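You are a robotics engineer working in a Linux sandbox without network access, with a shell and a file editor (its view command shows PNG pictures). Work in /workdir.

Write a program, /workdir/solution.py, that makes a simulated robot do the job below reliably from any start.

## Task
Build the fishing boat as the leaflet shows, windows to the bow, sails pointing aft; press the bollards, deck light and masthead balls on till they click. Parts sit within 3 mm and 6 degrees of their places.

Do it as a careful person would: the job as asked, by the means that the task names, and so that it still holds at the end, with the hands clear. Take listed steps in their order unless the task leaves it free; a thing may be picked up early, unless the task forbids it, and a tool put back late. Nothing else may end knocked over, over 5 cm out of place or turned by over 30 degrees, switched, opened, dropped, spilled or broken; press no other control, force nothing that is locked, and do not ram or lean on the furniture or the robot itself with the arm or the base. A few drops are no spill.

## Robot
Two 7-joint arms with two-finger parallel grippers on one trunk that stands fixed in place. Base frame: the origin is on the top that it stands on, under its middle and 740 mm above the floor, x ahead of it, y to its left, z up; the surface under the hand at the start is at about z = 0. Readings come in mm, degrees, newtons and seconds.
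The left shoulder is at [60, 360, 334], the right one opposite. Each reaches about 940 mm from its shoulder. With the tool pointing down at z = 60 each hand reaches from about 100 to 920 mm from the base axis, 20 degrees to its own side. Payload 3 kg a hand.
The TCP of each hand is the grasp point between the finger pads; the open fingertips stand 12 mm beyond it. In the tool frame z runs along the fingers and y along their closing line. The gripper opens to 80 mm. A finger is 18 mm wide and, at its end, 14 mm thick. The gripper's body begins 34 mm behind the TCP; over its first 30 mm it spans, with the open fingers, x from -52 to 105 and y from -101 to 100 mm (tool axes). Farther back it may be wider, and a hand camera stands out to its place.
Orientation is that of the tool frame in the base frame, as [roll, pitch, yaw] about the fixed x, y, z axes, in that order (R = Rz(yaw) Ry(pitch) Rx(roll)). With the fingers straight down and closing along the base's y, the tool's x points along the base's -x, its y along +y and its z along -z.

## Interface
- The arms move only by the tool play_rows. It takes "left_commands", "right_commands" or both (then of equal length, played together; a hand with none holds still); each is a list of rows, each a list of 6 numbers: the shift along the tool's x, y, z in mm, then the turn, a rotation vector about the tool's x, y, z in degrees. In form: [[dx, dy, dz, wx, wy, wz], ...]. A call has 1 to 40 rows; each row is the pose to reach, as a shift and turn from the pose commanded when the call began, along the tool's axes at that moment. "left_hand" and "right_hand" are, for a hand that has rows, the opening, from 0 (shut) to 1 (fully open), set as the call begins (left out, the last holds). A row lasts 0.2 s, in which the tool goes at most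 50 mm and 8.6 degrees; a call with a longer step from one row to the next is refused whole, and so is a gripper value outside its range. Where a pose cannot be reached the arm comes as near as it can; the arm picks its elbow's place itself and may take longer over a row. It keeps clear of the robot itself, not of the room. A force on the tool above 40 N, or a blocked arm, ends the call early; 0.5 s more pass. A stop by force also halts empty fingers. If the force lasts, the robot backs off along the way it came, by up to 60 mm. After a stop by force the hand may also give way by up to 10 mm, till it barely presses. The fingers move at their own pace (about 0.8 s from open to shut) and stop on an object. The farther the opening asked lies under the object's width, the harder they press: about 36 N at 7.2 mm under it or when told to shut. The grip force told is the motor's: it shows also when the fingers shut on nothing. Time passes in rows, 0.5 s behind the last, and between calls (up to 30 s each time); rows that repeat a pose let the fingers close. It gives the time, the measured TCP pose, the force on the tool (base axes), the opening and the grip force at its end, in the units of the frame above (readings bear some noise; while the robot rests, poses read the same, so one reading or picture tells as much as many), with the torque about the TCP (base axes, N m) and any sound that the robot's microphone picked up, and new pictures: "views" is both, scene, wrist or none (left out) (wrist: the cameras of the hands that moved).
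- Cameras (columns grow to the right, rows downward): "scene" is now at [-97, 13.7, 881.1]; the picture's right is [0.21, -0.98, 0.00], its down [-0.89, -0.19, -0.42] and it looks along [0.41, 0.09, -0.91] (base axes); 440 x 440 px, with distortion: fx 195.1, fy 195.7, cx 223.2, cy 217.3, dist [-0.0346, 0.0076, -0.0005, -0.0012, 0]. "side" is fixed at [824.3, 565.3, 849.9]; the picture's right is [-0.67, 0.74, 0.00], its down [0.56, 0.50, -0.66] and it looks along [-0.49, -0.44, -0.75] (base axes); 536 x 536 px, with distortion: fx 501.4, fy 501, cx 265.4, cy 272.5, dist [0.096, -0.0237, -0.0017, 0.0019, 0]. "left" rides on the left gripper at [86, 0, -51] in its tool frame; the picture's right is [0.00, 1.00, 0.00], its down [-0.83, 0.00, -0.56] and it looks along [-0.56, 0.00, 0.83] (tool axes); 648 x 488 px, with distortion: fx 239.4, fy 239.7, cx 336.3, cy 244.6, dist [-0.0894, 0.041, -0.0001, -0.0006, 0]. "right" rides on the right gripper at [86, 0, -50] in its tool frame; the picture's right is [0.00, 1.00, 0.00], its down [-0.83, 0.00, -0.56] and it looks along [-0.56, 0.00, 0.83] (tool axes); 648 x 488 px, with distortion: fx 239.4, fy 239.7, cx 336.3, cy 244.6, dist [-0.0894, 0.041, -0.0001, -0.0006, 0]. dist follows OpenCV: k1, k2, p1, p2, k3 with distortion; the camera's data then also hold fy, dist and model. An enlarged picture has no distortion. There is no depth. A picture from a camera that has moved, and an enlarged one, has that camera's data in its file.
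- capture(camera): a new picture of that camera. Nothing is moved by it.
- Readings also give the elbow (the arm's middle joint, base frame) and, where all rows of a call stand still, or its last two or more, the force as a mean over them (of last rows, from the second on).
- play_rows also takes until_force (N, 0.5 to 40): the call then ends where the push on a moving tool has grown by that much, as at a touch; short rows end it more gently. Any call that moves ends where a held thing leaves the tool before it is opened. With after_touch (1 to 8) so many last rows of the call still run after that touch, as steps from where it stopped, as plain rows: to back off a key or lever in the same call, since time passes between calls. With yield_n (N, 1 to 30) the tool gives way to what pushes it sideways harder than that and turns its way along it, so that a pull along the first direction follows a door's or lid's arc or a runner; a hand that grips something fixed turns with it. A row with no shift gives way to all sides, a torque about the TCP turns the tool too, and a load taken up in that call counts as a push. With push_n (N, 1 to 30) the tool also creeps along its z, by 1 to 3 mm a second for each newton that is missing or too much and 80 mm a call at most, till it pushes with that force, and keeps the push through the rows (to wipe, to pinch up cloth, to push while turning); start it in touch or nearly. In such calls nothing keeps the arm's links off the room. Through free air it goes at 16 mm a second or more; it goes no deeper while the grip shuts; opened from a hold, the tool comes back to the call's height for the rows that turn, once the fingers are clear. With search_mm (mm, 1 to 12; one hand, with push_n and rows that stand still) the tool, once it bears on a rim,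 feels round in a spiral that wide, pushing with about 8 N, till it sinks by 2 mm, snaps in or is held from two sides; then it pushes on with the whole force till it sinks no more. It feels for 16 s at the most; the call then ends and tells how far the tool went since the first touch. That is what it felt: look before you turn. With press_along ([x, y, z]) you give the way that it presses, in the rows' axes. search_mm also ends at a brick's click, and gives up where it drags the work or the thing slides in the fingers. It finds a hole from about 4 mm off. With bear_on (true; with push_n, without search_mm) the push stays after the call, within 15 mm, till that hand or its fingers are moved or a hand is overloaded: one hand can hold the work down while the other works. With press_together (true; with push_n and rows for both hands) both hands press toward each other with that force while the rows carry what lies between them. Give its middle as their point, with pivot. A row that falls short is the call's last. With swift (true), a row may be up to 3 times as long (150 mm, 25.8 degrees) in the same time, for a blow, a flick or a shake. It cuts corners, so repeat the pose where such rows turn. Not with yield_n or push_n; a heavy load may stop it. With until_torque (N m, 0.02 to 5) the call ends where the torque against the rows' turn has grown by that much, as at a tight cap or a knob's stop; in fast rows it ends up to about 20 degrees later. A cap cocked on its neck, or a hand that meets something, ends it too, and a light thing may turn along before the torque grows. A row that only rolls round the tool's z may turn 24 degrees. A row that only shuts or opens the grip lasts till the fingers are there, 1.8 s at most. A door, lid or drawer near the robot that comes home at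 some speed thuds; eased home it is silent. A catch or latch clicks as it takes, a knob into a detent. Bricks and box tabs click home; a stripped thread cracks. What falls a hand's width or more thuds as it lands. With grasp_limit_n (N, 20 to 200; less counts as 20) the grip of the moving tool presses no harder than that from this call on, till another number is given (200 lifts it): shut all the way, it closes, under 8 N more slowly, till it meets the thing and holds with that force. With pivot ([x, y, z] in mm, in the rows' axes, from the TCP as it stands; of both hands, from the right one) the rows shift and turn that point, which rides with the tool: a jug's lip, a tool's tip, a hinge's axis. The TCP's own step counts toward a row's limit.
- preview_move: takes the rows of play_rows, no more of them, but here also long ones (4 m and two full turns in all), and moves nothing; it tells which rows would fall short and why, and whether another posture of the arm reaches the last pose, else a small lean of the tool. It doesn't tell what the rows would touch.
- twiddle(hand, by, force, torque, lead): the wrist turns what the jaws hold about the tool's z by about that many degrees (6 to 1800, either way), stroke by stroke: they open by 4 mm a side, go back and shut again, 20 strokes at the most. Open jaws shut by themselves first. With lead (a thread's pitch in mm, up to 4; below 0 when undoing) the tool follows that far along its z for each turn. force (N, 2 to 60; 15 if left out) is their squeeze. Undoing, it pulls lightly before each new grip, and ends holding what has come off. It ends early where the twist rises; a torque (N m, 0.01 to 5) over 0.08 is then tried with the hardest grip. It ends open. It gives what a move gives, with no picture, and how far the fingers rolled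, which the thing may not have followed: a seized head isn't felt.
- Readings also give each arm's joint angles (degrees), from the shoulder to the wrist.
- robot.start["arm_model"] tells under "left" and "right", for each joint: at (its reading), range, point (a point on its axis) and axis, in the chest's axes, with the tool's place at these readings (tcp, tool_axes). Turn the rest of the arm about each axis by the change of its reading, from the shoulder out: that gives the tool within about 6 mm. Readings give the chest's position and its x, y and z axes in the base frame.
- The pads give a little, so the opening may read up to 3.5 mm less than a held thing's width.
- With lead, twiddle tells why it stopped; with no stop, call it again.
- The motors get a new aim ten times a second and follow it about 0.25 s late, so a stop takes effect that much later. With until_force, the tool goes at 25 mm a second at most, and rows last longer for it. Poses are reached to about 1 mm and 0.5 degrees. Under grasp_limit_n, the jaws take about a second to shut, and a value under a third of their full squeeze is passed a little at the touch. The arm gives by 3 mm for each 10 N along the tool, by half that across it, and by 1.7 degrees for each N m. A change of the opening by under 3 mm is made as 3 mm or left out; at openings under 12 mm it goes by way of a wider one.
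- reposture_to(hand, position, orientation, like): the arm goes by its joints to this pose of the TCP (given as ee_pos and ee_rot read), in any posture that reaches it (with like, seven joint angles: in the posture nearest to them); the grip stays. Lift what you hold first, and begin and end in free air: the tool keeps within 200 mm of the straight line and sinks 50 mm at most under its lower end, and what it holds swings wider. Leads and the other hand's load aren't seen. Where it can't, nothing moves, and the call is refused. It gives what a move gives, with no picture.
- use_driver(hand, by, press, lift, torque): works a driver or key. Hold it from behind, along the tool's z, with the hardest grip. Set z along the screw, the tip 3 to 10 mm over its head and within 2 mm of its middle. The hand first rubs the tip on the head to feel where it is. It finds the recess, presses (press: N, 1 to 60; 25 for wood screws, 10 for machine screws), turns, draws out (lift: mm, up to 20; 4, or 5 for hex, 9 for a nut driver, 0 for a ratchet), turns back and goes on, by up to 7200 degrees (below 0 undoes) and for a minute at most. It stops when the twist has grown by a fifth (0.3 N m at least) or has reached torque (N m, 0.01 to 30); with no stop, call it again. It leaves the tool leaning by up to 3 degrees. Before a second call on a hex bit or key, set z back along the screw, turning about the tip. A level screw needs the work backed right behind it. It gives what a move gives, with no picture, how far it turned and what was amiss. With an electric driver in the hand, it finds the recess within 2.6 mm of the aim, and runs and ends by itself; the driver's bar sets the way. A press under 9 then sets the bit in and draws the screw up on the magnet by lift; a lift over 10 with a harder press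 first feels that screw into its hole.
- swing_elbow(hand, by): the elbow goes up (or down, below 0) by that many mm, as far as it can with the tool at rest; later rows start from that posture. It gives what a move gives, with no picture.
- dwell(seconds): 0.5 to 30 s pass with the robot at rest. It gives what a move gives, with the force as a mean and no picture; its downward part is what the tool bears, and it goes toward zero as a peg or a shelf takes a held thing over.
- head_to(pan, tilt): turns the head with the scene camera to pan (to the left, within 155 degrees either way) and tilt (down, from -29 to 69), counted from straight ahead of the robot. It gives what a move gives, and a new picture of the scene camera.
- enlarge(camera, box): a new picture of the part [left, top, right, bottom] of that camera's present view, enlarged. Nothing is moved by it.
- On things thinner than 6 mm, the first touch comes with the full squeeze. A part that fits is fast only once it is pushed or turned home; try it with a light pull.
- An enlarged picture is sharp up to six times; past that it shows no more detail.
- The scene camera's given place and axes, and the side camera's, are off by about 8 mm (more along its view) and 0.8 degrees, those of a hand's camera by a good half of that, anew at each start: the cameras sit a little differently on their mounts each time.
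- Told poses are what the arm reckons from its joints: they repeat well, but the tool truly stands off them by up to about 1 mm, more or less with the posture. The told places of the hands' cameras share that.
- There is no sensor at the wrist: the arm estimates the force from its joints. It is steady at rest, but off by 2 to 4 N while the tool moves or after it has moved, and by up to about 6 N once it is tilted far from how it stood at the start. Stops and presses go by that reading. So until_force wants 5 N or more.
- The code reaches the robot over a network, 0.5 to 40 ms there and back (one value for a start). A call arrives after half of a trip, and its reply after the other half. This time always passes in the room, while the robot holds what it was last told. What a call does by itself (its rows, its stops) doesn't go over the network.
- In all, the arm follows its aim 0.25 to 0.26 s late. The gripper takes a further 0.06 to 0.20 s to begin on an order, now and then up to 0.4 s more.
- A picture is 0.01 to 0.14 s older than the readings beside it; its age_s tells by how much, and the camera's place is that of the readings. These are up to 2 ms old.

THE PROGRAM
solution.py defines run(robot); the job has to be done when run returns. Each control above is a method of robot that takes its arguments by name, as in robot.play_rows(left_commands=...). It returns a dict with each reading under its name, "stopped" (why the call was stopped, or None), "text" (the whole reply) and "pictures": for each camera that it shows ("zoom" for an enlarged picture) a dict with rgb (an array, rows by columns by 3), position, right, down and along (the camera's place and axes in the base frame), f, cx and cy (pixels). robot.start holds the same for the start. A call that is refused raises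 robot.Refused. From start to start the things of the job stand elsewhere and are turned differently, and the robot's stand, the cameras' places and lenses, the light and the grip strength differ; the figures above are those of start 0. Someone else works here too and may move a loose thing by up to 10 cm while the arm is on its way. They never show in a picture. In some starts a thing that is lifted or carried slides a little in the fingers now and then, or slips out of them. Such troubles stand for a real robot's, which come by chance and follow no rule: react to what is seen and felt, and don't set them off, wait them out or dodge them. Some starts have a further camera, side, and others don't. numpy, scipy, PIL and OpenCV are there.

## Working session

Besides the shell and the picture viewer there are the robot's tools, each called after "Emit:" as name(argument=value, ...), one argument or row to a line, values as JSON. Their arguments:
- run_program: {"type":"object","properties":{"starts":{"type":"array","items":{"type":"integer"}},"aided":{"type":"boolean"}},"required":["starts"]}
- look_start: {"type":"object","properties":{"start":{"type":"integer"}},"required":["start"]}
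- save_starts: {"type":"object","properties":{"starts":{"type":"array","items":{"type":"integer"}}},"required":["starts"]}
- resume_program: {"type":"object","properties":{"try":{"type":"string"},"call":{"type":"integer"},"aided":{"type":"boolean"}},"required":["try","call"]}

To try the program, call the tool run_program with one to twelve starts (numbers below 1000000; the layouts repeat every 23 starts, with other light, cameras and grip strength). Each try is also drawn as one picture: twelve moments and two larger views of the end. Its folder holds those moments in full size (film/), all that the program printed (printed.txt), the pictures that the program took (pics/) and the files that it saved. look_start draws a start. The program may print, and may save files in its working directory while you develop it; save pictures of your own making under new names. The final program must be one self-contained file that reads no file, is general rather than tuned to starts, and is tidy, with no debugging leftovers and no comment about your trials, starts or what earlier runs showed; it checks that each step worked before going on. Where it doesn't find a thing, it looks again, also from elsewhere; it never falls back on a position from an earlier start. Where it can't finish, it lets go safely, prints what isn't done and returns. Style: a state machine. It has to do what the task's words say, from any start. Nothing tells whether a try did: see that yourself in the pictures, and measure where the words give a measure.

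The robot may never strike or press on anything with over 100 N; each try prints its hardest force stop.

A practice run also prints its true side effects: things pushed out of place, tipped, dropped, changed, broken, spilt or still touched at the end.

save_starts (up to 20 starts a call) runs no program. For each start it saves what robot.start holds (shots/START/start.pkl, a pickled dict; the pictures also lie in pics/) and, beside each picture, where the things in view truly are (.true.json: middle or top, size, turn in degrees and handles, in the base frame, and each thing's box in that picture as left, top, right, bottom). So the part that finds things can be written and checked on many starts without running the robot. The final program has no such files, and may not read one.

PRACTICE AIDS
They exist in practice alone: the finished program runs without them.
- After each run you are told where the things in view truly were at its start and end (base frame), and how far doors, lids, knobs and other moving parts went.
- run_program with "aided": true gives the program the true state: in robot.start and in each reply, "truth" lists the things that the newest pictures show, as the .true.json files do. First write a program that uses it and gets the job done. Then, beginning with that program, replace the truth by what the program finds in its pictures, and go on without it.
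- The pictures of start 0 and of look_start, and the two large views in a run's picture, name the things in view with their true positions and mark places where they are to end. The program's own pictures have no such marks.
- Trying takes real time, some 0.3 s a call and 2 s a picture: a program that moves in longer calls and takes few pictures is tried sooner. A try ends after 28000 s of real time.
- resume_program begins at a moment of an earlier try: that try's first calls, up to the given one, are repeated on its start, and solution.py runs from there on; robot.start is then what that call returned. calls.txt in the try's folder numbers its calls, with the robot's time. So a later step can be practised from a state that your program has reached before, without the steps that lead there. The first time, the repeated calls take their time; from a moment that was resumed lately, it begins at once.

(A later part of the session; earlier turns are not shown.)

View /workdir/v/a.png

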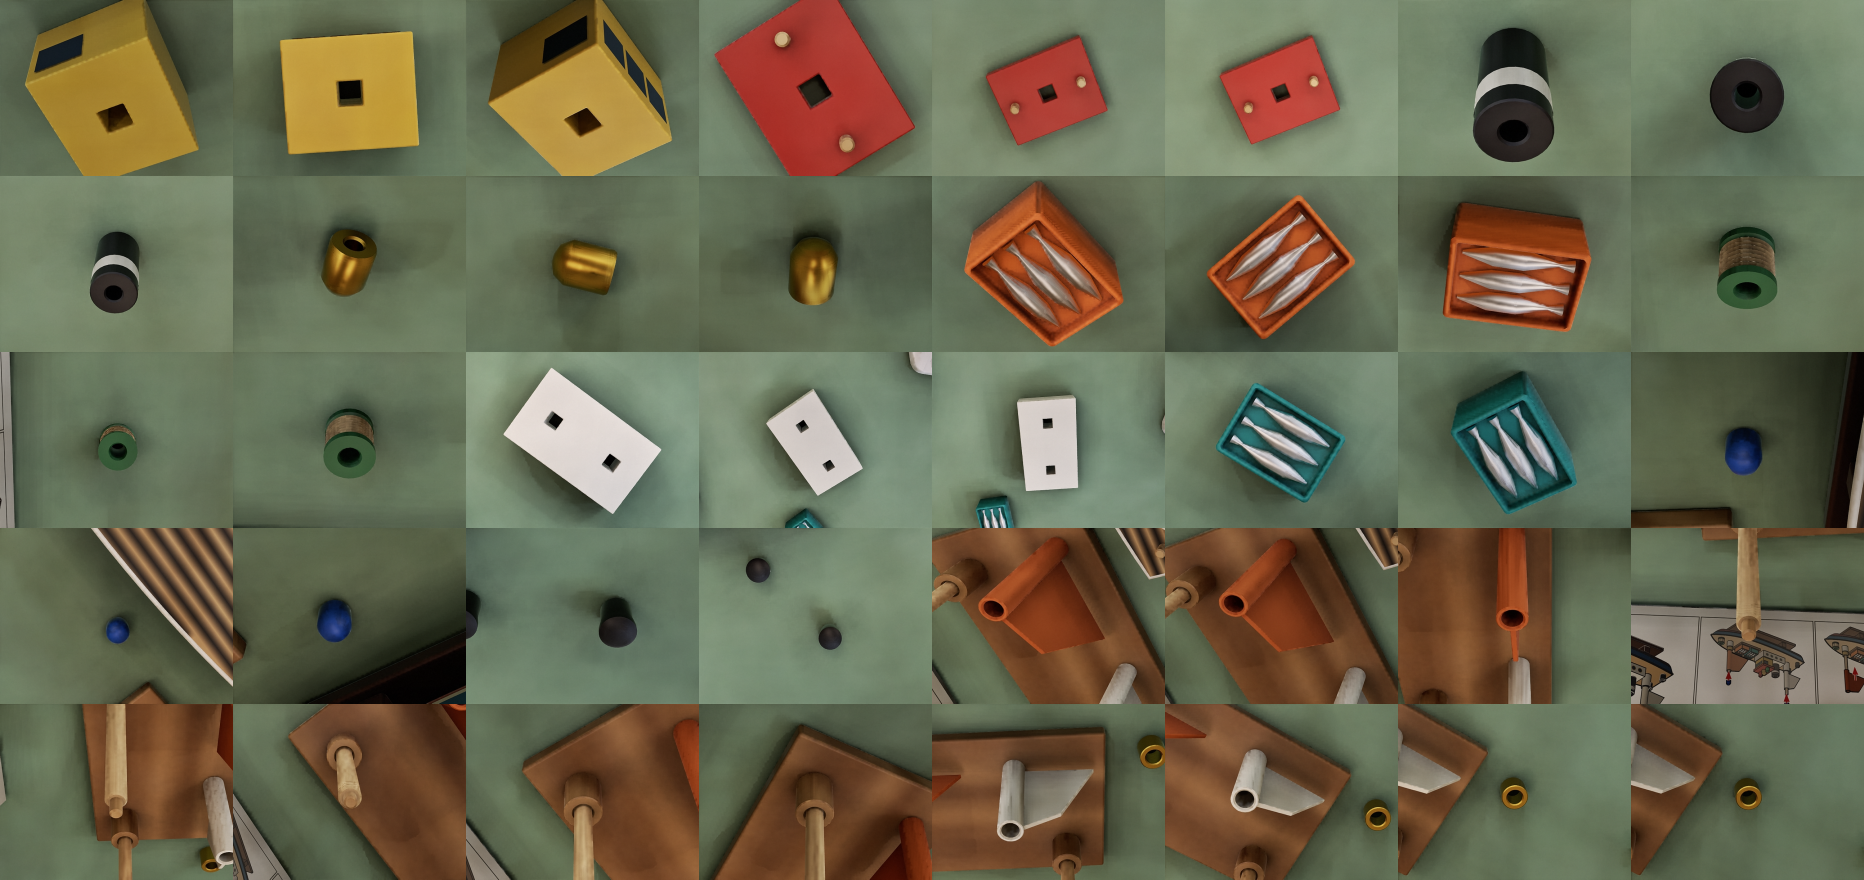

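```bash
cd /workdir && cp -r src bak/src_0 && python3 - <<'E'
import re
p='src/c_vision.py'; s=open(p).read()
s=s.replace('''# ---------------------------------------------------------------- fitting shapes to pictures

''','''# ---------------------------------------------------------------- fitting shapes to pictures

FAINT_EDGE = 0.02
TABLE_GREEN = np.array([108.0, 126.0, 100.0])
# Ranges of hue (degrees), saturation and brightness, in a picture balanced so that the table has the colour above.
PALETTE = {
    "table": [(58, 142, 0.08, 0.37, 0.12, 0.8)],
    "red": [(345, 11, 0.45, 1, 0.12, 1)],
    "orange": [(11, 29, 0.55, 1, 0.12, 1)],
    "gold": [(31, 60, 0.5, 1, 0.1, 1)],
    "wood": [(12, 50, 0.25, 1, 0.08, 1)],
    "moss": [(106, 145, 0.3, 1, 0.06, 0.55)],
    "green": [(112, 145, 0.42, 1, 0.1, 1)],
    "teal": [(150, 195, 0.35, 1, 0.06, 1)],
    "blue": [(200, 250, 0.4, 1, 0.08, 1)],
    "white": [(160, 58, 0, 0.36, 0.3, 1), (0, 359.9, 0, 0.08, 0.3, 1)],
    "black": [(0, 359.9, 0, 1, 0, 0.11), (160, 58, 0, 0.3, 0, 0.38), (0, 359.9, 0, 0.1, 0, 0.38)],
}

''')
s=s.replace('''FAINT_EDGE = 0.02


def search''','''def search''')
s=s.replace('''        self.screens = []
        self._tensors = {}
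''','''        self.screens = []       # (shape, pose) of what may stand in front of a shape that is being fitted
        self.hand = []          # the same for the hand that carries the camera
        self.tool = None        # that hand's pose
        self.green = TABLE_GREEN
        self._hsv, self._masks, self._tensors = None, {}, {}

    def balance(self, green):
        """Takes the picture's colour cast from the table, whose colour in it is about `green`."""
        some = self.rgb[::3, ::3].reshape(-1, 3)
        alike = some[np.ptp(np.log((some + 1.0) / green), axis=1) < 0.1]
        self.green = np.median(alike, 0) if len(alike) > 0.1 * len(some) else green
        even = cv2.GaussianBlur(self.rgb, (0, 0), 0.7) * (TABLE_GREEN / self.green / 255)
        self._hsv, self._masks = cv2.cvtColor(even.astype(np.float32), cv2.COLOR_RGB2HSV), {}
        return self

    def mask(self, *colours):
        """Which pixels have one of these colours."""
        hue, saturation, brightness = self._hsv[..., 0], self._hsv[..., 1], np.minimum(self._hsv[..., 2], 1)
        for colour in set(colours) - set(self._masks):
            self._masks[colour] = np.any([
                ((hue - first) % 360 <= (last - first) % 360) & (saturation >= pale) & (saturation <= rich)
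                & (brightness >= dark) & (brightness <= light)
                for first, last, pale, rich, dark, light in PALETTE[colour]], 0)
        return np.any([self._masks[colour] for colour in colours], 0)
''')
s=s.replace('''    def colours(self, points):
        """The picture's colours at those of the base-frame points that it shows."""
        pixels = self.project(points)
        pixels = pixels[self.within(pixels)].round().astype(int)
        return self.rgb[pixels[:, 1], pixels[:, 0]].astype(float)
''','''    def frames(self, points, border=0):
        """Which base-frame points lie in the picture."""
        return self.within(self.project(points), border) & ((points - self.eye) @ self.pose[:3, 2] > 20)

    def sample(self, image, points):
        """An image's values at base-frame points; a point outside the picture gets that of the border."""
        pixels = np.clip(self.project(points).round(), 0, self.size - 1).astype(int)
        return image[pixels[..., 1], pixels[..., 0]]
''')
s=s.replace('''    def pixels(self, points):''','''    @property
    def eye(self):
        return self.pose[:3, 3]

    def pixels(self, points):''')
s=s.replace("return self.pose[:3, 3] + rays * (z - self.pose[2, 3]) / np.minimum(rays[..., 2:], -1e-3)","return self.eye + rays * (z - self.eye[2]) / np.minimum(rays[..., 2:], -1e-3)")
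s=s.replace("for other, pose in view.screens:","for other, pose in view.hand + view.screens:")
s=s.replace('''def search(view''','''def sweep(view, shape, colours, poses, reach):
    """Slides each pose over the table to where its silhouette has the colours and its surroundings have not.

    Returns (score, pose) for each, the best first. A score of 1 is a perfect match.
    """
    cell = min(shape.radius / 22, (shape.high - shape.low).min() / 6)
    middle = carry(poses[0], shape.middle)

    def cast(points):
        """Along the rays to the level of the middle, in cells from it."""
        rays = points.reshape(-1, 3) - view.eye
        return (view.eye + rays * (middle[2] - view.eye[2]) / np.minimum(rays[:, 2:], -1) - middle)[:, :2] / cell

    half = min(int(max(np.abs(cast(carry(pose, shape.corners))).max() for pose in poses)) + 6, 120)
    far = math.ceil(reach / cell)
    steps = span(half + far, 1) * cell
    points = middle + grid(steps, steps, [0.0])
    image = (view.sample(view.mask(*colours), points) & view.frames(points)).reshape(len(steps), -1)
    found = []
    for pose in poses:
        inside = np.zeros((2 * half + 1, 2 * half + 1), np.uint8)
        for rings in shape.solids:
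            corners = np.round(8 * (cast(carry(pose, rings))[:, ::-1] + half)).astype(np.int32)
            cv2.fillConvexPoly(inside, cv2.convexHull(corners), 1, shift=3)
        around = cv2.dilate(inside, cv2.getStructuringElement(cv2.MORPH_ELLIPSE, (9, 9))) - inside
        template = inside / max(inside.sum(), 1) - around / max(around.sum(), 1)
        scores = cv2.matchTemplate(image.astype(np.float32), template.astype(np.float32), cv2.TM_CCORR)
        best = np.array(np.unravel_index(scores.argmax(), scores.shape))
        found.append((float(scores.max()), shifted(pose, [*((best - far) * cell), 0])))
    return sorted(found, key=lambda match: -match[0])


def search(view''')
open(p,'w').write(s)

p='src/d_kit.py'; s=open(p).read()
s=s.replace('HULL = Kind(hull_shape(), ("wood",), 360)','HULL = Kind(hull_shape(), ("wood", "white", "black"), 360)')
s=s.replace('RACK = Kind(rack_shape(), ("brown",), 360)','RACK = Kind(rack_shape(), ("wood", "white"), 360)')
s=s.replace('[circle(5.15, 22)]), ("moss",)','[circle(5.15, 22)]), ("moss", "wood", "black")')
s=s.replace('WHEELHOUSE = Kind(wheelhouse_shape(), ("yellow",)','WHEELHOUSE = Kind(wheelhouse_shape(), ("gold", "black")')
s=s.replace('[circle(6.3, 16)], step=0.6), ("gold",)','[circle(6.3, 16)], step=0.6), ("gold", "black")')
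s=s.replace('''    colours: tuple = ()
''','''    colours: tuple = ()             # its main colour first
''')
open(p,'w').write(s)
E
cat > dev/p1.py <<'E'
from lib import *
def measure_table(world,view,reach):
    for corner,axis in ((1,0),(1,1),(0,1)):
        outward=1 if corner else -1
        across=world.table[corner,axis]+outward*span(reach,2)
        along=np.arange(world.table[0,1-axis]+100,world.table[1,1-axis]-40,15)
        points=grid(along,across,[0.0])
        if axis==0: points=points[:,[1,0,2]]
        seen=view.frames(points,3)
        seen[seen]=~world.behind_arms(view.eye,points[seen],world.arms)
        green=(view.sample(view.mask('table'),points)&seen).reshape(len(along),-1)
        green=ndimage.binary_opening(green,np.ones((1,10)))
        last=green.shape[1]-1-green[:,::-1].argmax(1)
        ok=green.any(1)&(last<green.shape[1]-6)
        ok[ok]=seen.reshape(green.shape)[ok,last[ok]+5]
        if ok.sum()>=8: world.table[corner,axis]=np.percentile(across[last[ok]],70)
        print(ok.sum(),np.percentile(across[last[ok]],[30,50,70,90]) if ok.any() else None,end=' | ')
ims=[]
for s in list(range(25))+[46]:
    st=start_of(s); W=World(st)
    for a in W.arms: W.postures[a]=np.array(st[a.name+'_joint angles']); W.openings[a]=80
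    W.table=np.array([[-100,-600],[750,600.]])
    v=View(st['pictures']['scene'])
    P=grid(np.arange(100,500,10.),np.arange(-400,400,10.),[0.]); v.balance(np.median(v.sample(v.rgb,P),0))
    print(s,v.green,end=' '); t0=time.time()
    measure_table(W,v,250); print(W.table.ravel(),round(time.time()-t0,2))
    T=truth_of(s); out=[]
    for kind,guess in ((HULL,(280,0,0)),(RACK,(400,300,0)),(LEAFLET,(530,0,0))):
        pose=frame(guess)
        yaws=range(0,360,6) if kind is not LEAFLET else range(-24,25,4)
        for reach in (400,40):
            f=sweep(v,kind.shape,kind.colours,[frame(pose[:3,3],y) for y in yaws],reach); pose=f[0][1]
        pose,share=refine([v],kind.shape,pose,[10,10,0,0,0,4],(3,2,2,1.5))
        out.append((kind.shape,pose)); print('   ',round(f[0][0],2),round(share,2),pose[:2,3],round(yaw_of(pose)),end='')
    print('  true',[(t['centre'][:2],t['yaw']) for t in T if t['name']=='boat hull'],round(time.time()-t0,2))
    ims.append(draw(v,out,1.5)[100:560,60:600])
mont(ims[:20],'/workdir/v/a.png',5,0.72)
E
cd dev && python3 p1.py
```

```text
0 [111. 130. 105.] 70 [563.4 659.  750.  754.2] | 29 [648. 650. 650. 654.] | 30 [-548. -547. -546. -544.] | [-100. -546.  750.  650.] 0.16
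    0.74 0.51 [292.6  33.7] -90    0.83 0.71 [434.7 273.7] -85    0.68 0.69 [554.2 128.1] -3  true [([285.0, 40.0], -90.0)] 0.45
1 [125. 148. 119.] 67 [583.2 702.  766.4 772. ] | 31 [702. 702. 704. 704.] | 34 [-506. -506. -504. -504.] | [-100.  -504.   766.4  704. ] 0.12
    0.83 0.7 [329.4  62.7] 89    0.89 0.7 [405.1 411.7] -90    0.76 0.9 [569.3 121.6] -4  true [([330.0, 69.0], 89.0)] 0.41
2 [126. 139. 109.] 69 [570.  660.  762.  766.4] | 33 [722. 726. 728. 730.] | 34 [-494. -494. -492. -490.] | [-100. -492.  762.  728.] 0.1
    0.79 0.66 [275.4 104.3] -88    0.88 0.75 [391.9 446. ] -91    0.7 0.7 [556.2 158.1] -5  true [([282.0, 99.0], -88.0)] 0.4
3 [113. 134. 110.] 66 [539. 626. 725. 730.] | 30 [697.4 698.  698.  702. ] | 31 [-494. -492. -490. -488.] | [-100. -490.  725.  698.] 0.1
    0.78 0.54 [277.6  52.2] -90    0.66 0.51 [291.3 139.3] -92    0.73 0.65 [521.4  67.4] 4  true [([288.0, 55.0], -90.0)] 0.4
4 [120. 138. 111.] 66 [570. 730. 776. 780.] | 37 [594.  596.  596.  598.8] | 34 [-616. -614. -614. -612.] | [-100. -614.  776.  596.] 0.12
    0.84 0.69 [235.2   9.1] -103    0.88 0.77 [430.6 331.3] -94    0.66 0.56 [555.4 -50.1] -7  true [([223.0, 17.0], -103.0)] 0.41
5 [122. 145. 120.] 69 [540.  670.  758.  766.4] | 30 [730. 732. 732. 734.] | 37 [-466.  -464.  -462.  -439.2] | [-100. -462.  758.  732.] 0.2
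    0.81 0.58 [313.9 129.4] -90    0.73 0.45 [333.8 223.5] -91    0.87 0.95 [530.1 117. ] -2  true [([304.0, 110.0], -93.0)] 0.49
6 [118. 137. 109.] 69 [536.8 636.  732.  736. ] | 32 [690. 692. 692. 692.] | 32 [-484.  -482.  -480.6 -478. ] | [-100.  -480.6  732.   692. ] 0.09
    0.78 0.65 [275.8  89.2] -91    0.87 0.73 [398.1 446.5] -96    0.72 0.59 [545.  118.3] -1  true [([287.0, 90.0], -90.0)] 0.38
7 [118. 134. 105.] 66 [571. 663. 768. 774.] | 33 [644.  644.  646.  647.6] | 32 [-554. -554. -552. -552.] | [-100. -552.  768.  646.] 0.11
    0.79 0.55 [305.6  42.6] -89    0.81 0.65 [308.8 408.9] -104    0.77 0.88 [551.9 -10.2] -9  true [([285.0, 40.0], -90.0)] 0.4
8 [106. 126. 100.] 66 [546. 656. 761. 765.] | 31 [714. 716. 716. 718.] | 36 [-480. -478. -478. -476.] | [-100. -478.  761.  716.] 0.11
    0.82 0.58 [276.8  81. ] -83    0.89 0.76 [375.7 447.1] -90    0.73 0.44 [530.2 266.3] -3  true [([274.0, 70.0], -87.0)] 0.39
9 [127. 150. 124.] 65 [555.6 710.  734.  781.2] | 28 [688.  688.  689.8 692. ] | 28 [-503.8 -502.  -502.  -500. ] | [-100.  -502.   734.   689.8] 0.1
    0.77 0.62 [258.   88.8] -85    0.83 0.77 [359.2 405.7] -86    0.79 0.59 [529.9 109.7] -8  true [([272.0, 96.0], -88.0)] 0.38
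10 [110. 122.  95.] 68 [566.  770.  774.  778.6] | 34 [499.8 502.  642.  744. ] | 34 [-712.  -710.  -707.8 -704.6] | [-100.  -707.8  774.   642. ] 0.12
    0.74 0.58 [ 292.7 -105.5] -89    0.87 0.76 [346.9 248.7] -78    0.67 0.85 [ 556.7 -201.2] -4  true [([285.0, -111.0], -90.0)] 0.38
11 [119. 134. 106.] 58 [597.6 720.  728.  732. ] | 19 [720. 720. 722. 724.] | 33 [-490.8 -490.  -489.2 -488. ] | [-100.  -489.2  728.   722. ] 0.11
    0.8 0.67 [266.3  52.1] -89    0.71 0.51 [289.9 143.2] 90    0.72 0.75 [514.2 107.5] -2  true [([258.0, 48.0], -89.0)] 0.38
12 [122. 141. 113.] 70 [574. 717. 768. 772.] | 33 [596. 598. 598. 600.] | 33 [-624.  -622.  -620.  -616.4] | [-100. -620.  768.  598.] 0.1
    0.83 0.59 [304.1  -2.6] -89    0.9 0.69 [462.5 345.9] -115    0.9 0.67 [566.1 -45.3] -4  true [([295.0, 3.0], -88.0)] 0.38
13 [134. 153. 122.] 70 [586. 711. 776. 782.] | 36 [612. 614. 615. 616.] | 38 [-596.  -596.  -594.  -522.4] | [-100. -594.  776.  615.] 0.11
    0.82 0.59 [306.4  -6.4] -89    0.89 0.75 [444.4 360.7] -102    0.7 0.73 [582.9 121.8] 0  true [([285.0, -10.0], -90.0)] 0.4
14 [127. 149. 124.] 71 [546. 684. 764. 772.] | 31 [696. 696. 698. 698.] | 33 [-502. -502. -500. -500.] | [-100. -500.  764.  698.] 0.1
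    0.74 0.61 [284.5  71.4] 95    0.69 0.51 [308.8  -8.6] -88    0.76 0.91 [529.5 135.9] 2  true [([278.0, 78.0], 91.0)] 0.4
15 [115. 141. 119.] 64 [559.8 645.  730.  735.4] | 30 [682. 684. 688. 690.] | 32 [-484. -482. -480. -478.] | [-100. -480.  730.  688.] 0.16
    0.76 0.55 [255.9  84.6] -95    0.85 0.73 [444.7 435.6] -107    0.63 0.58 [543.9  75.4] 2  true [([268.0, 93.0], -96.0)] 0.46
16 [126. 148. 120.] 66 [566. 724. 758. 760.] | 30 [592. 594. 594. 596.] | 31 [-594. -594. -592. -592.] | [-100. -592.  758.  594.] 0.1
    0.77 0.51 [295.8 -12.5] -85    0.87 0.75 [345.3 362.3] -113    0.75 0.81 [552.7 -28.1] 1  true [([285.0, -10.0], -90.0)] 0.41
17 [128. 152. 125.] 66 [548. 698. 714. 718.] | 27 [667.6 668.  670.  672. ] | 30 [-556. -554. -554. -552.] | [-100. -554.  714.  670.] 0.11
    0.75 0.57 [242.1  81.9] -86    0.64 0.49 [249.5  45.8] -89    0.72 0.62 [522.7  97.3] 1  true [([234.0, 77.0], -87.0)] 0.41
18 [132. 148. 118.] 66 [584. 760. 770. 770.] | 32 [656.  658.  659.4 660. ] | 17 [-558.4 -558.  -556.  -443.2] | [-100.  -556.   770.   659.4] 0.09
    0.8 0.71 [190.8  64.2] 62    0.73 0.53 [173.1   0.1] 62    0.78 0.6 [581.4 134.9] 4  true [([195.0, 75.0], 62.0)] 0.38
19 [128. 143. 114.] 70 [558.8 728.  746.6 754. ] | 31 [604. 606. 608. 612.] | 24 [-588.  -586.  -584.  -485.2] | [-100.  -584.   746.6  608. ] 0.11
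    0.8 0.6 [282.6  -8.5] -91    0.87 0.76 [430.6 337.5] -83    0.75 0.62 [555.8   0.3] 5  true [([285.0, -11.0], -90.0)] 0.39
20 [115. 137. 110.] 71 [538. 702. 758. 764.] | 31 [610. 610. 612. 612.] | 33 [-594. -594. -592. -588.] | [-100. -592.  758.  612.] 0.16
    0.84 0.66 [258.7 -37. ] -97    0.88 0.76 [344.9 326.1] -102    0.78 0.92 [534.8  74.9] -2  true [([256.0, -40.0], -95.0)] 0.43
21 [123. 143. 114.] 68 [560.  681.  757.8 760. ] | 33 [612.  612.  614.  615.6] | 30 [-606.6 -606.  -605.4 -604. ] | [-100.  -605.4  757.8  614. ] 0.11
    0.84 0.65 [273.9 -12.3] -90    0.85 0.68 [382.9 320.3] 61    0.67 0.54 [554.  118.5] 0  true [([285.0, -10.0], -90.0)] 0.39
22 [109. 137. 116.] 66 [554. 732. 739. 744.] | 31 [504. 504. 506. 506.] | 30 [-682.  -680.  -678.  -677.8] | [-100. -678.  739.  506.] 0.1
    0.79 0.59 [154.8 -65.6] -74    0.88 0.74 [413.3 250. ] -95    0.61 0.74 [537.2 -41.6] 2  true [([170.0, -77.0], -74.0)] 0.38
23 [119. 139. 112.] 70 [576. 693. 772. 776.] | 31 [648. 648. 650. 652.] | 33 [-554. -552. -552. -550.] | [-100. -552.  772.  650.] 0.1
    0.76 0.64 [295.1  30.7] -92    0.82 0.67 [448.1 269.2] 95    0.64 0.64 [574.2 124.9] -2  true [([285.0, 39.0], -90.0)] 0.39
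24 [117. 141. 113.] 68 [596.2 739.  788.  792. ] | 32 [706. 706. 708. 708.] | 32 [-514. -512. -512. -510.] | [-100. -512.  788.  708.] 0.1
    0.84 0.64 [354.8  59.5] 90    0.89 0.63 [419.3 416.3] -90    0.77 0.68 [592.1 117.6] -3  true [([330.0, 69.0], 89.0)] 0.44
46 [113. 128. 104.] 64 [559.8 735.  746.4 756. ] | 30 [628. 629. 630. 632.] | 11 [-556. -556. -554. -554.] | [-100.  -554.   746.4  630. ] 0.18
    0.75 0.57 [286.2  25.4] -85    0.82 0.78 [428.1 261.3] -85    0.71 0.64 [547. 112.] -2  true [([285.0, 40.0], -90.0)] 0.45
```

View /workdir/v/a.png

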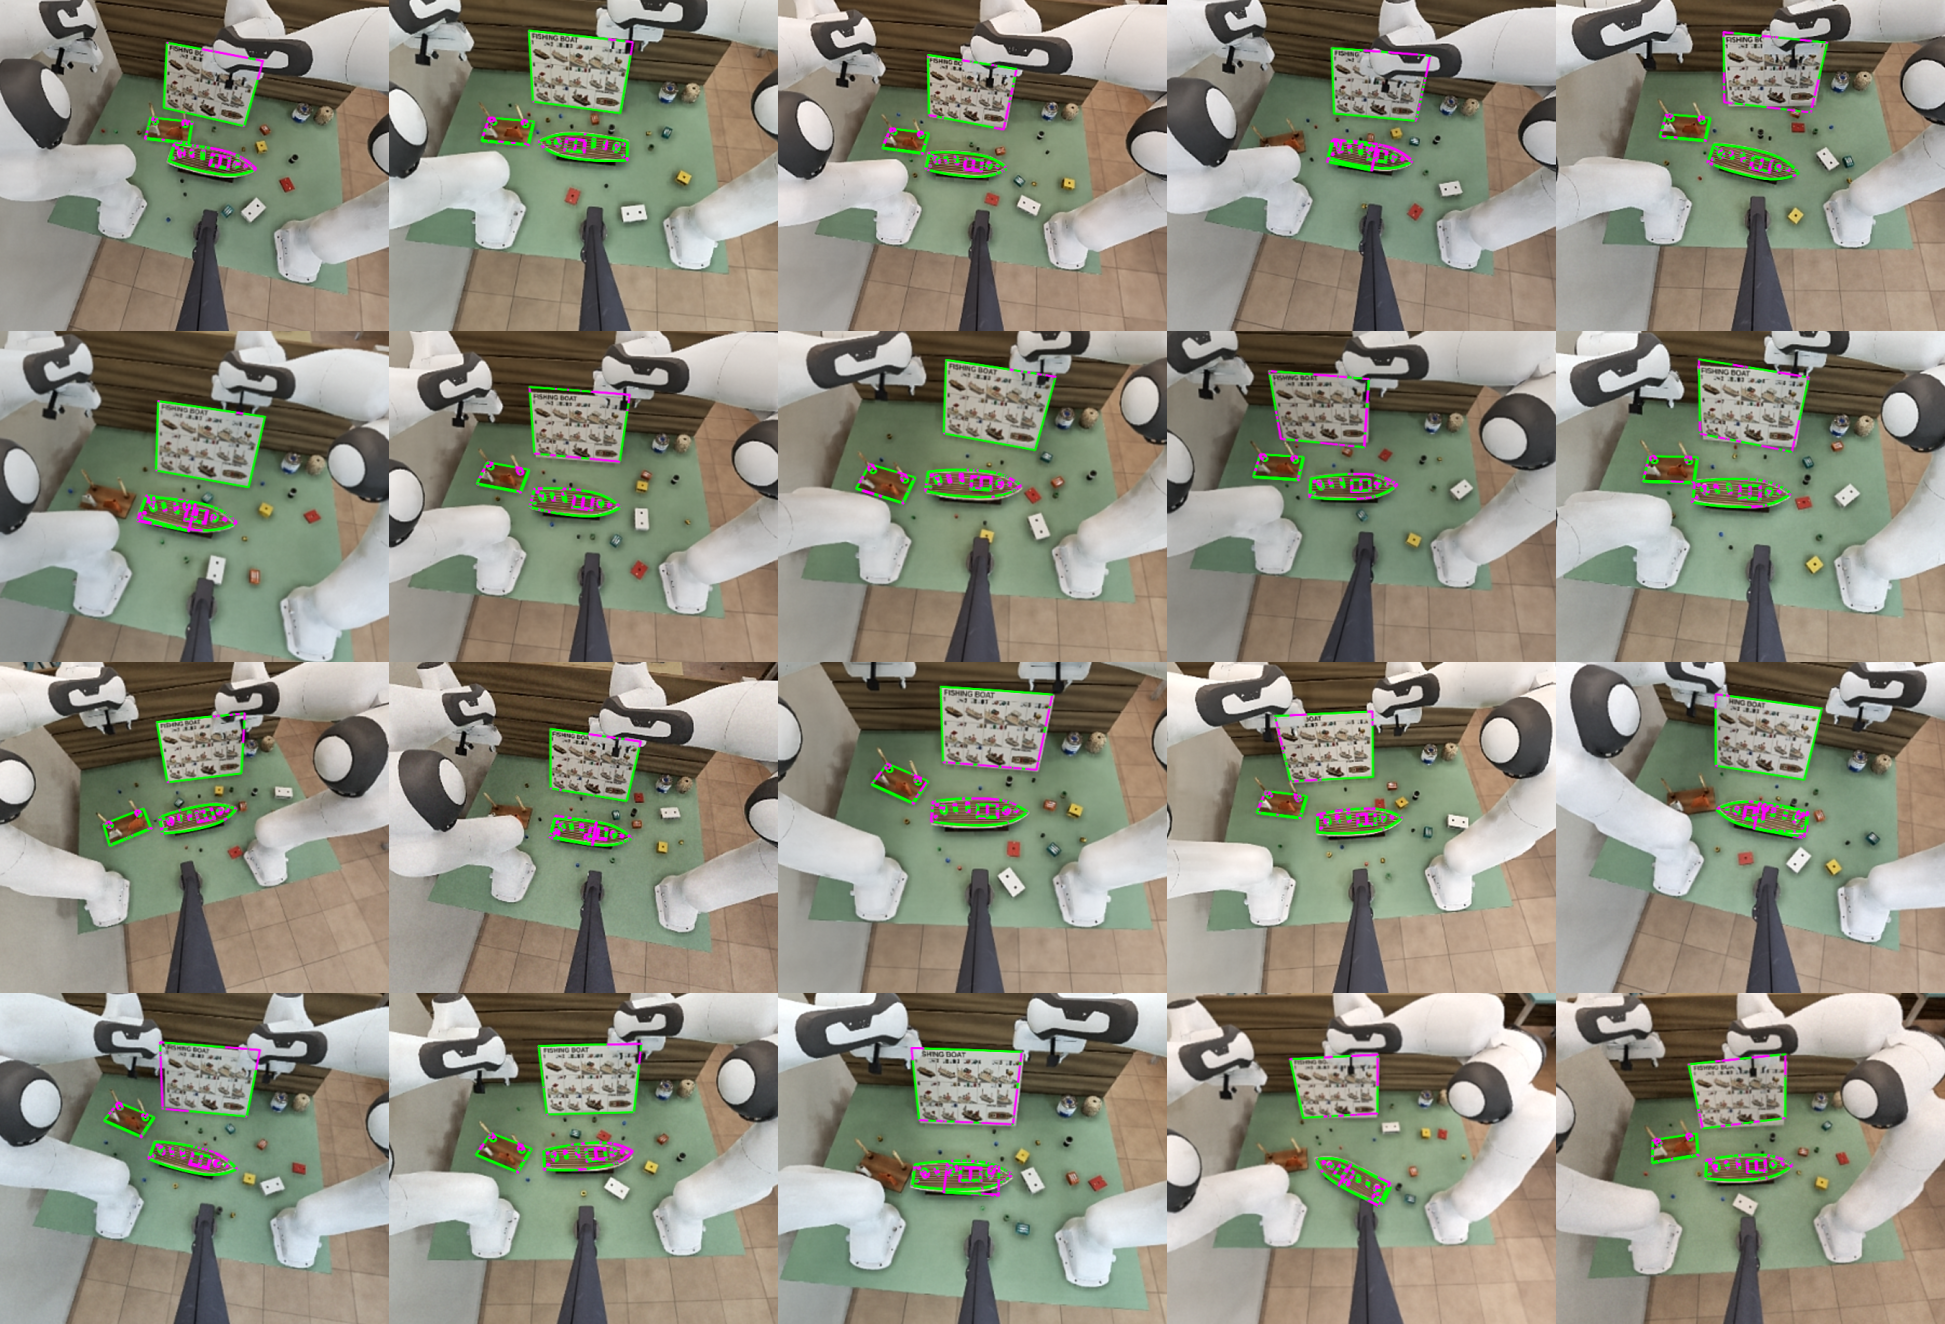

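```bash
cd /workdir && python3 - <<'E'
p='src/b_shapes.py'; s=open(p).read()
s+='''

@dataclass
class Beads:
    """Spheres that stand in for an arm where it hides things."""

    centres: np.ndarray
    radii: np.ndarray

    def hides(self, eye, points, margin=0.0):
        to, radii = self.centres - eye, self.radii + 2 + margin
        outside = np.linalg.norm(to, axis=1) > radii
        to, radii = to[outside], radii[outside]
        along = np.clip(unit(points - eye) @ to.T, 0, np.linalg.norm(points - eye, axis=1)[:, None])
        return np.any(np.sum(to ** 2, 1) - along ** 2 < radii ** 2, 1)


def screened(eye, points, screens, margin=0.0):
    """Which points the screens, given as (shape, pose), hide from the eye."""
    hidden = np.zeros(len(points), bool)
    for shape, pose in screens:
        into = inverse(pose)
        hidden[~hidden] = shape.hides(carry(into, eye), carry(into, points[~hidden]), margin)
    return hidden
'''
open(p,'w').write(s)

p='src/c_vision.py'; s=open(p).read()
s=s.replace('''        self.screens = []       # (shape, pose) of what may stand in front of a shape that is being fitted
        self.hand = []          # the same for the hand that carries the camera
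        self.tool = None        # that hand's pose
''','''        self.robot = []         # (shape, pose) of the robot's own parts, which hide things
        self.screens = []       # the same for the things that may stand in front of a shape being fitted
        self.tool = None        # the pose of the hand that carries the camera
''')
s=s.replace('''    def sample(self''','''    def shows(self, points, screens=(), margin=0.0):
        """Which base-frame points lie in the picture, hidden neither by the robot nor by those screens."""
        shown = self.frames(points, 3)
        shown[shown] = ~screened(self.eye, points[shown], [*self.robot, *screens], margin)
        return shown

    def sample(self''')
s=s.replace('''        chosen = chosen[~shape.hides(eye, shape.points[chosen])]
        for other, pose in view.hand + view.screens:
            into = inverse(pose) @ view.pose
            chosen = chosen[~other.hides(into[:3, 3], carry(into @ relative, shape.points[chosen]), 0.4)]
        self.view = view
        self.chosen = chosen[::1 + len(chosen) // limit]
''','''        chosen = chosen[::1 + len(chosen) // limit]
        chosen = chosen[~shape.hides(eye, shape.points[chosen])]
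        placed = carry(view.pose @ relative, shape.points[chosen])
        self.view = view
        self.chosen = chosen[~screened(view.eye, placed, view.robot + view.screens, 0.4)]
''')
s=s.replace("relative, limit=700)","relative, limit=1200)").replace("to_camera @ pose, 250)","to_camera @ pose, 400)")
open(p,'w').write(s)

p='src/f_world.py'; s=open(p).read()
a=s.index("    def hidden(self, eye"); b=s.index("    def room(self")
s=s[:a]+'''    def screens(self, skip=()):
        """The things as (shape, pose)."""
        return [(thing.shape, thing.pose) for thing in self.things(skip)]

    def beads(self, arm, with_hand=True):
        """An arm as it stands, as a screen."""
        spheres = arm.spheres[with_hand | (arm.spheres[:, 0] < TOOL - 1)]
        return Beads(arm.centres(self.postures[arm], spheres)[0], spheres[:, 4]), np.eye(4)

'''+s[b:]
s=s.replace("room = np.minimum(points[:, 2], (self.table","room = np.minimum(points[:, 2] - self.unknown, (self.table")
s=s.replace('''        self.table = np.array([[-100.0, -700.0], [800.0, 700.0]])    # its near right and far left corners
''','''        self.table = np.array([[-100.0, -600.0], [750.0, 600.0]])    # its near right and far left corners
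        self.unknown = 230.0                                         # things not yet seen may stand this high
''')
s=s.replace('''        self.hull, self.rack, self.leaflet = Thing(HULL), Thing(RACK), Thing(LEAFLET)
        self.parts = {step: Thing(step.kind) for step in STEPS}
''','''        self.hull, self.rack, self.leaflet = Thing(HULL), Thing(RACK), Thing(LEAFLET)
        self.parts = {step: Thing(step.kind, frame(step.racked), self.rack) if step.racked else Thing(step.kind)
                      for step in STEPS}
''')
s=s.replace('''    def other(self, arm):''','''    def riders(self, thing):
        """The thing and all that it carries."""
        return [thing, *(rider for part in self.parts.values() if part.parent is thing for rider in self.riders(part))]

    def other(self, arm):''')
open(p,'w').write(s)

p='src/g_plan.py'; s=open(p).read()
s=s.replace("if self.world.hidden(eye, np.array([point], float), 6, skip)[0]:","if screened(eye, np.array([point], float), screens, 6)[0]:")
s=s.replace("        for k, eye in enumerate(eyes):","        screens = self.world.screens(skip)\n        for k, eye in enumerate(eyes):")
open(p,'w').write(s)

p='src/h_hand.py'; s=open(p).read()
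s=s.replace('''        view.tool = view.told @ inverse(self.mount)
        view.hand = [(PALM, view.tool), *((FINGER, view.tool @ pose) for pose in finger_poses(self.opening))]
        return view''','''        view.tool = view.told @ inverse(self.mount)
        view.robot = [(PALM, view.tool), self.world.beads(self.arm, False), self.world.beads(self.world.other(self.arm)),
                      *((FINGER, view.tool @ pose) for pose in finger_poses(self.opening))]
        self.stand(view.tool)
        return view.balance(self.green)''')
s=s.replace('''        self.pose = frame(reply[f"{self.name}_ee_pos"], rotation=turn.as_matrix())
''','''        self.stand(frame(reply[f"{self.name}_ee_pos"], rotation=turn.as_matrix()))
''')
s=s.replace('''        if self.load:
            self.load.put(self.pose @ inverse(self.grip))
        return reply
''','''        return reply

    def stand(self, pose):
        self.pose = pose
        if self.load:
            self.load.put(pose @ inverse(self.grip))
''')
s=s.replace('''        self.load = None                # the part held''','''        self.green = TABLE_GREEN        # the table's colour in its latest pictures
        self.load = None                # the part held''')
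open(p,'w').write(s)

p='src/d_kit.py'; s=open(p).read()
s=s.replace('''    clicks: bool = False

''','''    clicks: bool = False
    topples: bool = False           # left loose, it rather lies than stands

    @functools.cached_property
    def rests(self):
        """The ways it can rest on a table, the likeliest first: (pose with its middle over the origin, period)."""
        ways = [((0, 0, 0), self.period), ((0, 90, 0), 360), ((180, 0, 0), self.period)]
        if self.period:
            ways += [((90, 0, 0), 360), ((-90, 0, 0), 360), ((0, -90, 0), 360)][:int(self.period) // 120]
        if self.topples:
            ways = ways[1::-1]
        rests = []
        for turn, period in ways:
            pose = frame(rotation=spin(turn)) @ frame(-self.shape.middle)
            rests.append((shifted(pose, -carry(pose, self.shape.corners)[:, 2].min() * UP), period))
        return rests

''')
s=s.replace("widths=(16,), holds=(11, 13), grippable=(0, 15), clicks=True)","widths=(16,), holds=(11, 13), grippable=(0, 15), clicks=True, topples=True)")
open(p,'w').write(s)
E
cat > src/i_scout.py <<'E'

# ---------------------------------------------------------------- finding things

SPOT_COLOURS = ("red", "orange", "gold", "moss", "teal", "blue", "white", "black", "wood")
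ON_TABLE = (3, 3, 0, 0, 0, 4)       # how freely a fit may move a thing that rests on the table


@dataclass
class Sighting:
    """A pose found in a picture, with how well the colours (cover) and the edges (share) agree."""

    kind: Kind
    pose: np.ndarray
    cover: float
    share: float

    @property
    def score(self):
        return self.cover + self.share

    @property
    def credible(self):
        return self.cover > 0.4 and self.share > 0.3 and self.score > 0.95


def settle(view, kind, matches, tries=3):
    """Fits the edges for the best few colour matches that differ in their turn; the best Sighting."""
    sightings, taken = [], []
    for cover, pose in matches:
        if cover < max(0.25, matches[0][0] - 0.2) or len(taken) == tries:
            break
        if all(np.linalg.norm(spin_of(inverse(other) @ pose)) > 25 for other in taken):
            taken.append(pose)
            upright_round = not kind.period and lean_of(pose) % 180 < 1
            spread = np.multiply(ON_TABLE, [1, 1, 1, 1, 1, not upright_round])
            pose, share = refine([view], kind.shape, pose, spread, about=kind.shape.middle)
            sightings.append(Sighting(kind, pose, cover, share))
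    return max(sightings, key=lambda sighting: sighting.score, default=Sighting(kind, matches[0][1], 0.0, 0.0))


def examine(view, kind, point, reach):
    """The best Sighting of a part of that kind whose middle is seen about where the point is."""
    best, pixel = None, view.project(point)
    for rest, period in kind.rests:
        at = view.ground(pixel, carry(rest, kind.shape.middle)[2]) * [1, 1, 0]
        poses = [frame(at, yaw) @ rest for yaw in np.arange(0, period or 1, 6)]
        sighting = settle(view, kind, sweep(view, kind.shape, kind.colours, poses, reach), 4)
        if best is None or sighting.score > best.score + 0.12:
            best = sighting
        if best.score > 1.55 or best.cover == 0:
            break
    return best


class Scout:
    """Keeps the world up to date from the cameras' pictures."""

    def __init__(self, robot, world):
        self.robot, self.world = robot, world
        self.axes = np.arange(-100.0, 900, 10), np.arange(-850.0, 850, 10)
        self.cells = grid(*self.axes, [0.0])
        self.seen = np.zeros(len(self.cells), bool)     # cells of the table that a camera has had in free view
        self.bare = np.zeros(len(self.cells), bool)     # those that showed the table's own colour
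        self.strangers = []                             # spots that were looked at closely and are no part
        self.head_correction = np.eye(4)

    def balanced(self, view, green=TABLE_GREEN):
        """Balances a wide picture by the table in it."""
        some = self.cells[::7][self.world.on_table(self.cells[::7], 80)]
        some = some[view.shows(some, self.world.screens(), 10)]
        return view.balance(np.median(view.sample(view.rgb, some), 0) if len(some) > 25 else green)

    def head_view(self, picture):
        view = View(picture, self.head_correction)
        view.robot = [self.world.beads(arm) for arm in self.world.arms]
        return self.balanced(view)

    def head_zoom(self):
        """The table as the head sees it, enlarged."""
        whole = View(self.robot.start["pictures"]["scene"])
        (near, right), (far, left) = self.world.table
        pixels = whole.project(grid([near + 100, far], [right - 40, left + 40], [0.0]))
        size = whole.size * min(1, np.max(np.ptp(pixels, axis=0) / whole.size))
        corner = np.clip((pixels.min(0) + pixels.max(0) - size) / 2, 0, whole.size - size)
        box = np.r_[corner, corner + size].round().astype(int).tolist()
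        return self.head_view(self.robot.enlarge(camera="scene", box=box)["pictures"]["zoom"])

    def measure_table(self, view, reach):
        """Moves the table's far, left and right edges to where its colour ends, if that shows in the picture."""
        table, screens = self.world.table, self.world.screens()
        for corner, axis in ((1, 0), (1, 1), (0, 1)):
            across = table[corner, axis] + (2 * corner - 1) * span(reach, 2)
            along = np.arange(table[0, 1 - axis] + 100, table[1, 1 - axis] - 30, 15)
            points = grid(along, across, [0.0])[:, [1 - axis, axis, 2]].reshape(len(along), -1, 3)
            green = view.sample(view.mask("table"), points) & view.frames(points, 3)
            green = ndimage.binary_opening(green, np.ones((1, 10)))
            last = len(across) - 1 - green[:, ::-1].argmax(1)
            lines = np.flatnonzero(last < len(across) - 5)
            lines = lines[view.shows(points[lines, last[lines] + 4], screens, 6)]
            ends = across[last[lines]]
            alike = np.abs(ends[:, None] - ends) < 7
            if len(ends) and alike.sum(1).max() >= 7:
                table[corner, axis] = np.median(ends[alike[alike.sum(1).argmax()]])

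    def find_furniture(self, view):
        """Finds the hull, the leaflet and the rack anywhere on the table; tells whether all three were there."""
        world = self.world
        middle = np.r_[world.table.mean(0), 0]
        for thing, yaws in ((world.hull, span(177, 6)), (world.leaflet, span(40, 4)), (world.rack, span(177, 6))):
            known = [other for other in (world.hull, world.leaflet) if other.pose is not None and other is not thing]
            view.screens = [(other.shape, other.pose) for other in known]
            at = middle
            for reach in (500, 40):
                matches = sweep(view, thing.shape, thing.kind.colours, [frame(at, yaw) for yaw in yaws], reach)
                at = matches[0][1][:3, 3]
            sighting = settle(view, thing.kind, matches)
            if not sighting.credible:
                return False
            thing.put(sighting.pose)
        world.rack.put(max((world.rack.pose @ frame(yaw=yaw) for yaw in (0, 180)), key=self.rack_likeness(view)))
        return True

    def rack_likeness(self, view):
        """A measure of how well the rack, with what it holds, agrees with the picture in a given pose."""
        riders = self.world.riders(self.world.rack)

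        def likeness(pose):
            on_rack = [np.eye(4), *(rider.local for rider in riders[1:])]
            return fit([(view, rider.shape) for rider in riders],
                       lambda x: [inverse(view.pose) @ pose @ nudge(x) @ local for local in on_rack],
                       (3, 3, 1e-3, 1e-3, 1e-3, 2), (3, 2))[1]

        return likeness

    def realign(self, view, hull):
        """Takes the hull's pose as a hand's camera has measured it, and corrects the head's findings by that."""
        error = (hull[:3, 3] - self.world.hull.pose[:3, 3]) * [1, 1, 0]
        view.pose = shifted(view.pose, error)
        self.head_correction = inverse(view.told) @ view.pose
        self.world.hull.put(hull)
        self.world.table += error[:2]
        for thing in (self.world.rack, self.world.leaflet):
            thing.put(shifted(thing.pose, error))

    def track(self, view, thing):
        """Measures one of the large things anew. None: too little of it is in view; else whether it was there."""
        view.screens = self.world.screens([thing])
        points = carry(thing.pose, Sight(view, thing.shape, inverse(view.pose) @ thing.pose).points)
        if len(points) < 100 or np.sqrt(np.linalg.eigvalsh(np.cov(points[:, :2].T))[0]) < 18:
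            return None
        pose, _ = search(view, thing.shape, [thing.pose @ frame(yaw=yaw) for yaw in span(2, 1)],
                         grid(span(14, 2), span(14, 2), [0.0]))
        pose, share = refine([view], thing.shape, pose, ON_TABLE, (4, 3, 2))
        if share > 0.45:
            thing.put(pose)
        return share > 0.3

    def note_bare(self, view):
        rays = self.cells - view.eye
        asked = np.flatnonzero(~self.bare & (np.linalg.norm(rays[:, :2], axis=1) < -1.6 * rays[:, 2]))
        asked = asked[view.shows(self.cells[asked], self.world.screens(self.world.clutter), 6)]
        self.seen[asked] = True
        self.bare[asked] = view.sample(view.mask("table"), self.cells[asked])

    def map_clutter(self):
        """Takes what covers the table and is nothing known for an obstacle, and trusts the rest to be free."""
        world = self.world
        covered = np.flatnonzero(self.seen & ~self.bare & world.on_table(self.cells, 15))
        covered = covered[~screened(4000 * UP, self.cells[covered], world.screens(world.clutter), 22)]
        image = np.isin(np.arange(len(self.cells)), covered).reshape(len(self.axes[0]), -1)
        labels, count = ndimage.label(ndimage.binary_opening(image, np.ones((3, 3))))
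        world.clutter = []
        for label in range(1, count + 1):
            points = (self.cells[labels.ravel() == label, None, :2] + grid([-8, 8], [-8, 8])).reshape(-1, 2)
            outline = cv2.convexHull(points.astype(np.float32))[:, 0]
            world.clutter.append(fixture([prism(outline, 0, min(110.0, 1.5 * np.ptp(points, axis=0).max()))]))
        world.unknown = 0.0

    def loose(self, hand=None):
        """The parts that are not on the rack, on the boat or in that hand."""
        return [part for part in self.world.parts.values()
                if part.parent is None and (hand is None or part is not hand.load)]

    def forget_moved(self, view, hand):
        """Forgets the place of a loose part where the picture shows the bare table instead."""
        for part in self.loose(hand):
            if part.pose is not None and np.linalg.norm(part.pose[:3, 3] - view.eye) < 450:
                points = carry(part.pose, (part.shape.corners + part.shape.middle) / 2)
                shown = view.shows(points, self.world.screens([part]), 3)
                if shown.mean() > 0.7 and view.sample(view.mask("table"), points[shown]).mean() > 0.8:
                    part.local = None

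    def spots(self, view):
        """Coloured patches of a part's size on the table, the nearest first: (point, radius)."""
        found = []
        for colour in SPOT_COLOURS:
            mask = cv2.morphologyEx(view.mask(colour).astype(np.uint8), cv2.MORPH_CLOSE, np.ones((3, 3)))
            _, _, boxes, centres = cv2.connectedComponentsWithStats(cv2.morphologyEx(mask, cv2.MORPH_OPEN, np.ones((2, 2))))
            points = view.ground(centres, 12.0)
            rays = points - view.eye
            scale = rays @ view.pose[:3, 2] / view.focal[0]
            area, radius = boxes[:, 4] * scale ** 2, np.hypot(boxes[:, 2], boxes[:, 3]) * scale / 2
            steep = np.linalg.norm(rays[:, :2], axis=1) < -1.3 * rays[:, 2]
            likely = steep & (area > 30) & (radius < 110) & self.world.on_table(points, 12) & view.within(centres, 12)
            found += zip(points[likely], radius[likely])
        return sorted(found, key=lambda spot: np.linalg.norm(spot[0] - view.eye))

    def identify(self, hand, point, radius):
        """Looks closely at a spot, and notes the part that lies there."""
        view = hand.look(point, max(1.3 * radius + 12, 34))
        view.screens = self.world.screens([*self.loose(hand), *self.world.clutter])
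        around = point + grid(span(radius + 2, 1), span(radius + 2, 1), [0.0])
        kinds = dict.fromkeys(part.kind for part in self.loose(hand))
        sightings = [examine(view, kind, point, 6 + 0.6 * kind.shape.radius) for kind in kinds
                     if view.sample(view.mask(kind.colours[0]), around).sum() > 25]
        best = max(sightings, key=lambda sighting: sighting.score, default=None)
        if best is None or not best.credible:
            self.strangers.append(point)
            return
        alike = [part for part in self.loose(hand) if part.kind is best.kind]
        away = [60 if part.pose is None else gap(part.pose, best.pose) for part in alike]
        part = alike[np.argmin([100 + far if far > 10 and part.pose is not None else far for part, far in zip(alike, away)])]
        if part.pose is None or gap(part.pose, best.pose) < 140:
            part.put(best.pose)

    def wide(self, hand):
        view = self.balanced(hand.look(), hand.green)
        hand.green = view.green
        return view

    def scan(self, hand, view=None):
        """Takes in what a hand's camera shows; tells whether the hull and the rack still stand where they stood."""
        world = self.world
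        view = view or self.wide(hand)
        steady = [self.track(view, thing) for thing in (world.hull, world.rack, world.leaflet)]
        if False in steady[:2]:
            return False
        self.measure_table(view, 40)
        self.forget_moved(view, hand)
        for point, radius in self.spots(view):
            known = any(np.linalg.norm(point - stranger) < 14 for stranger in self.strangers)
            if not known and view.shows(point[None], world.screens(world.clutter), 5)[0]:
                self.identify(hand, point, radius)
        self.note_bare(view)
        return True


def calibrate(hand, hull, hull_views, finger_views):
    """Finds how the hand's camera truly sits, from pictures of the hull and of the open fingers.

    Returns the hull's pose, or None if the pictures don't agree.
    """
    seen = []
    for view in hull_views:
        matches = sweep(view, HULL.shape, HULL.colours, [hull @ frame(yaw=yaw) for yaw in span(6, 2)], 40)
        pose, _ = search(view, HULL.shape, [matches[0][1] @ frame(yaw=yaw) for yaw in span(2, 1)],
                         grid(span(10, 2), span(10, 2), span(8, 4)))
        seen.append(inverse(view.pose) @ refine([view], HULL.shape, pose, (5, 5, 5, 1, 1, 2))[0])
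    start = hull_views[0].pose @ seen[0]
    start = frame(start[:3, 3] * [1, 1, 0], yaw_of(start))

    def hulls(x):
        return [inverse(view.told @ nudge(x)) @ start @ nudge(x[6:]) for view in hull_views]

    def fingers(x):
        return [inverse(hand.mount @ nudge(x)) @ frame(x[12:15]) @ pose for pose in finger_poses(80 + x[15])]

    def misses(x):
        corners = HULL.shape.corners[::25]
        return np.concatenate([x / spread, *((carry(a, corners) - carry(b, corners)).ravel() for a, b in zip(hulls(x), seen))])

    spread = np.array([6, 6, 6, 1, 1, 1, 10, 10, 0.7, 0.1, 0.1, 3, 0.35, 0.35, 0.35, 0.4])
    x = least_squares(misses, np.zeros(len(spread)), loss="soft_l1").x
    for view in finger_views:
        view.robot = []
    pairs = [(view, HULL.shape) for view in hull_views] + [(view, FINGER) for view in finger_views for _ in range(2)]
    x, share = fit(pairs, lambda y: hulls(y) + fingers(y) * len(finger_views), spread, (6, 5, 4, 3, 2, 2), x)
    if share < 0.4:
        return None
    hand.correction, hand.mount = nudge(x), frame(-x[12:15]) @ hand.mount
    pose = start @ nudge(x[6:])
    return frame(pose[:3, 3] * [1, 1, 0], yaw_of(pose))
E
sed -i 's/from scipy import ndimage/from scipy import ndimage\nfrom scipy.optimize import least_squares/' src/head.py
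python3 - <<'E'
p='/workdir/src/c_vision.py'; s=open(p).read()
s=s.replace('''    image = (view.sample(view.mask(*colours), points) & view.frames(points)).reshape(len(steps), -1)
''','''    coloured = view.sample(view.mask(*colours), points)
    coloured[coloured] = view.shows(points[coloured], view.screens)
    image = coloured.reshape(len(steps), -1)
''')
open(p,'w').write(s)
E
```

```text
(no output)
```

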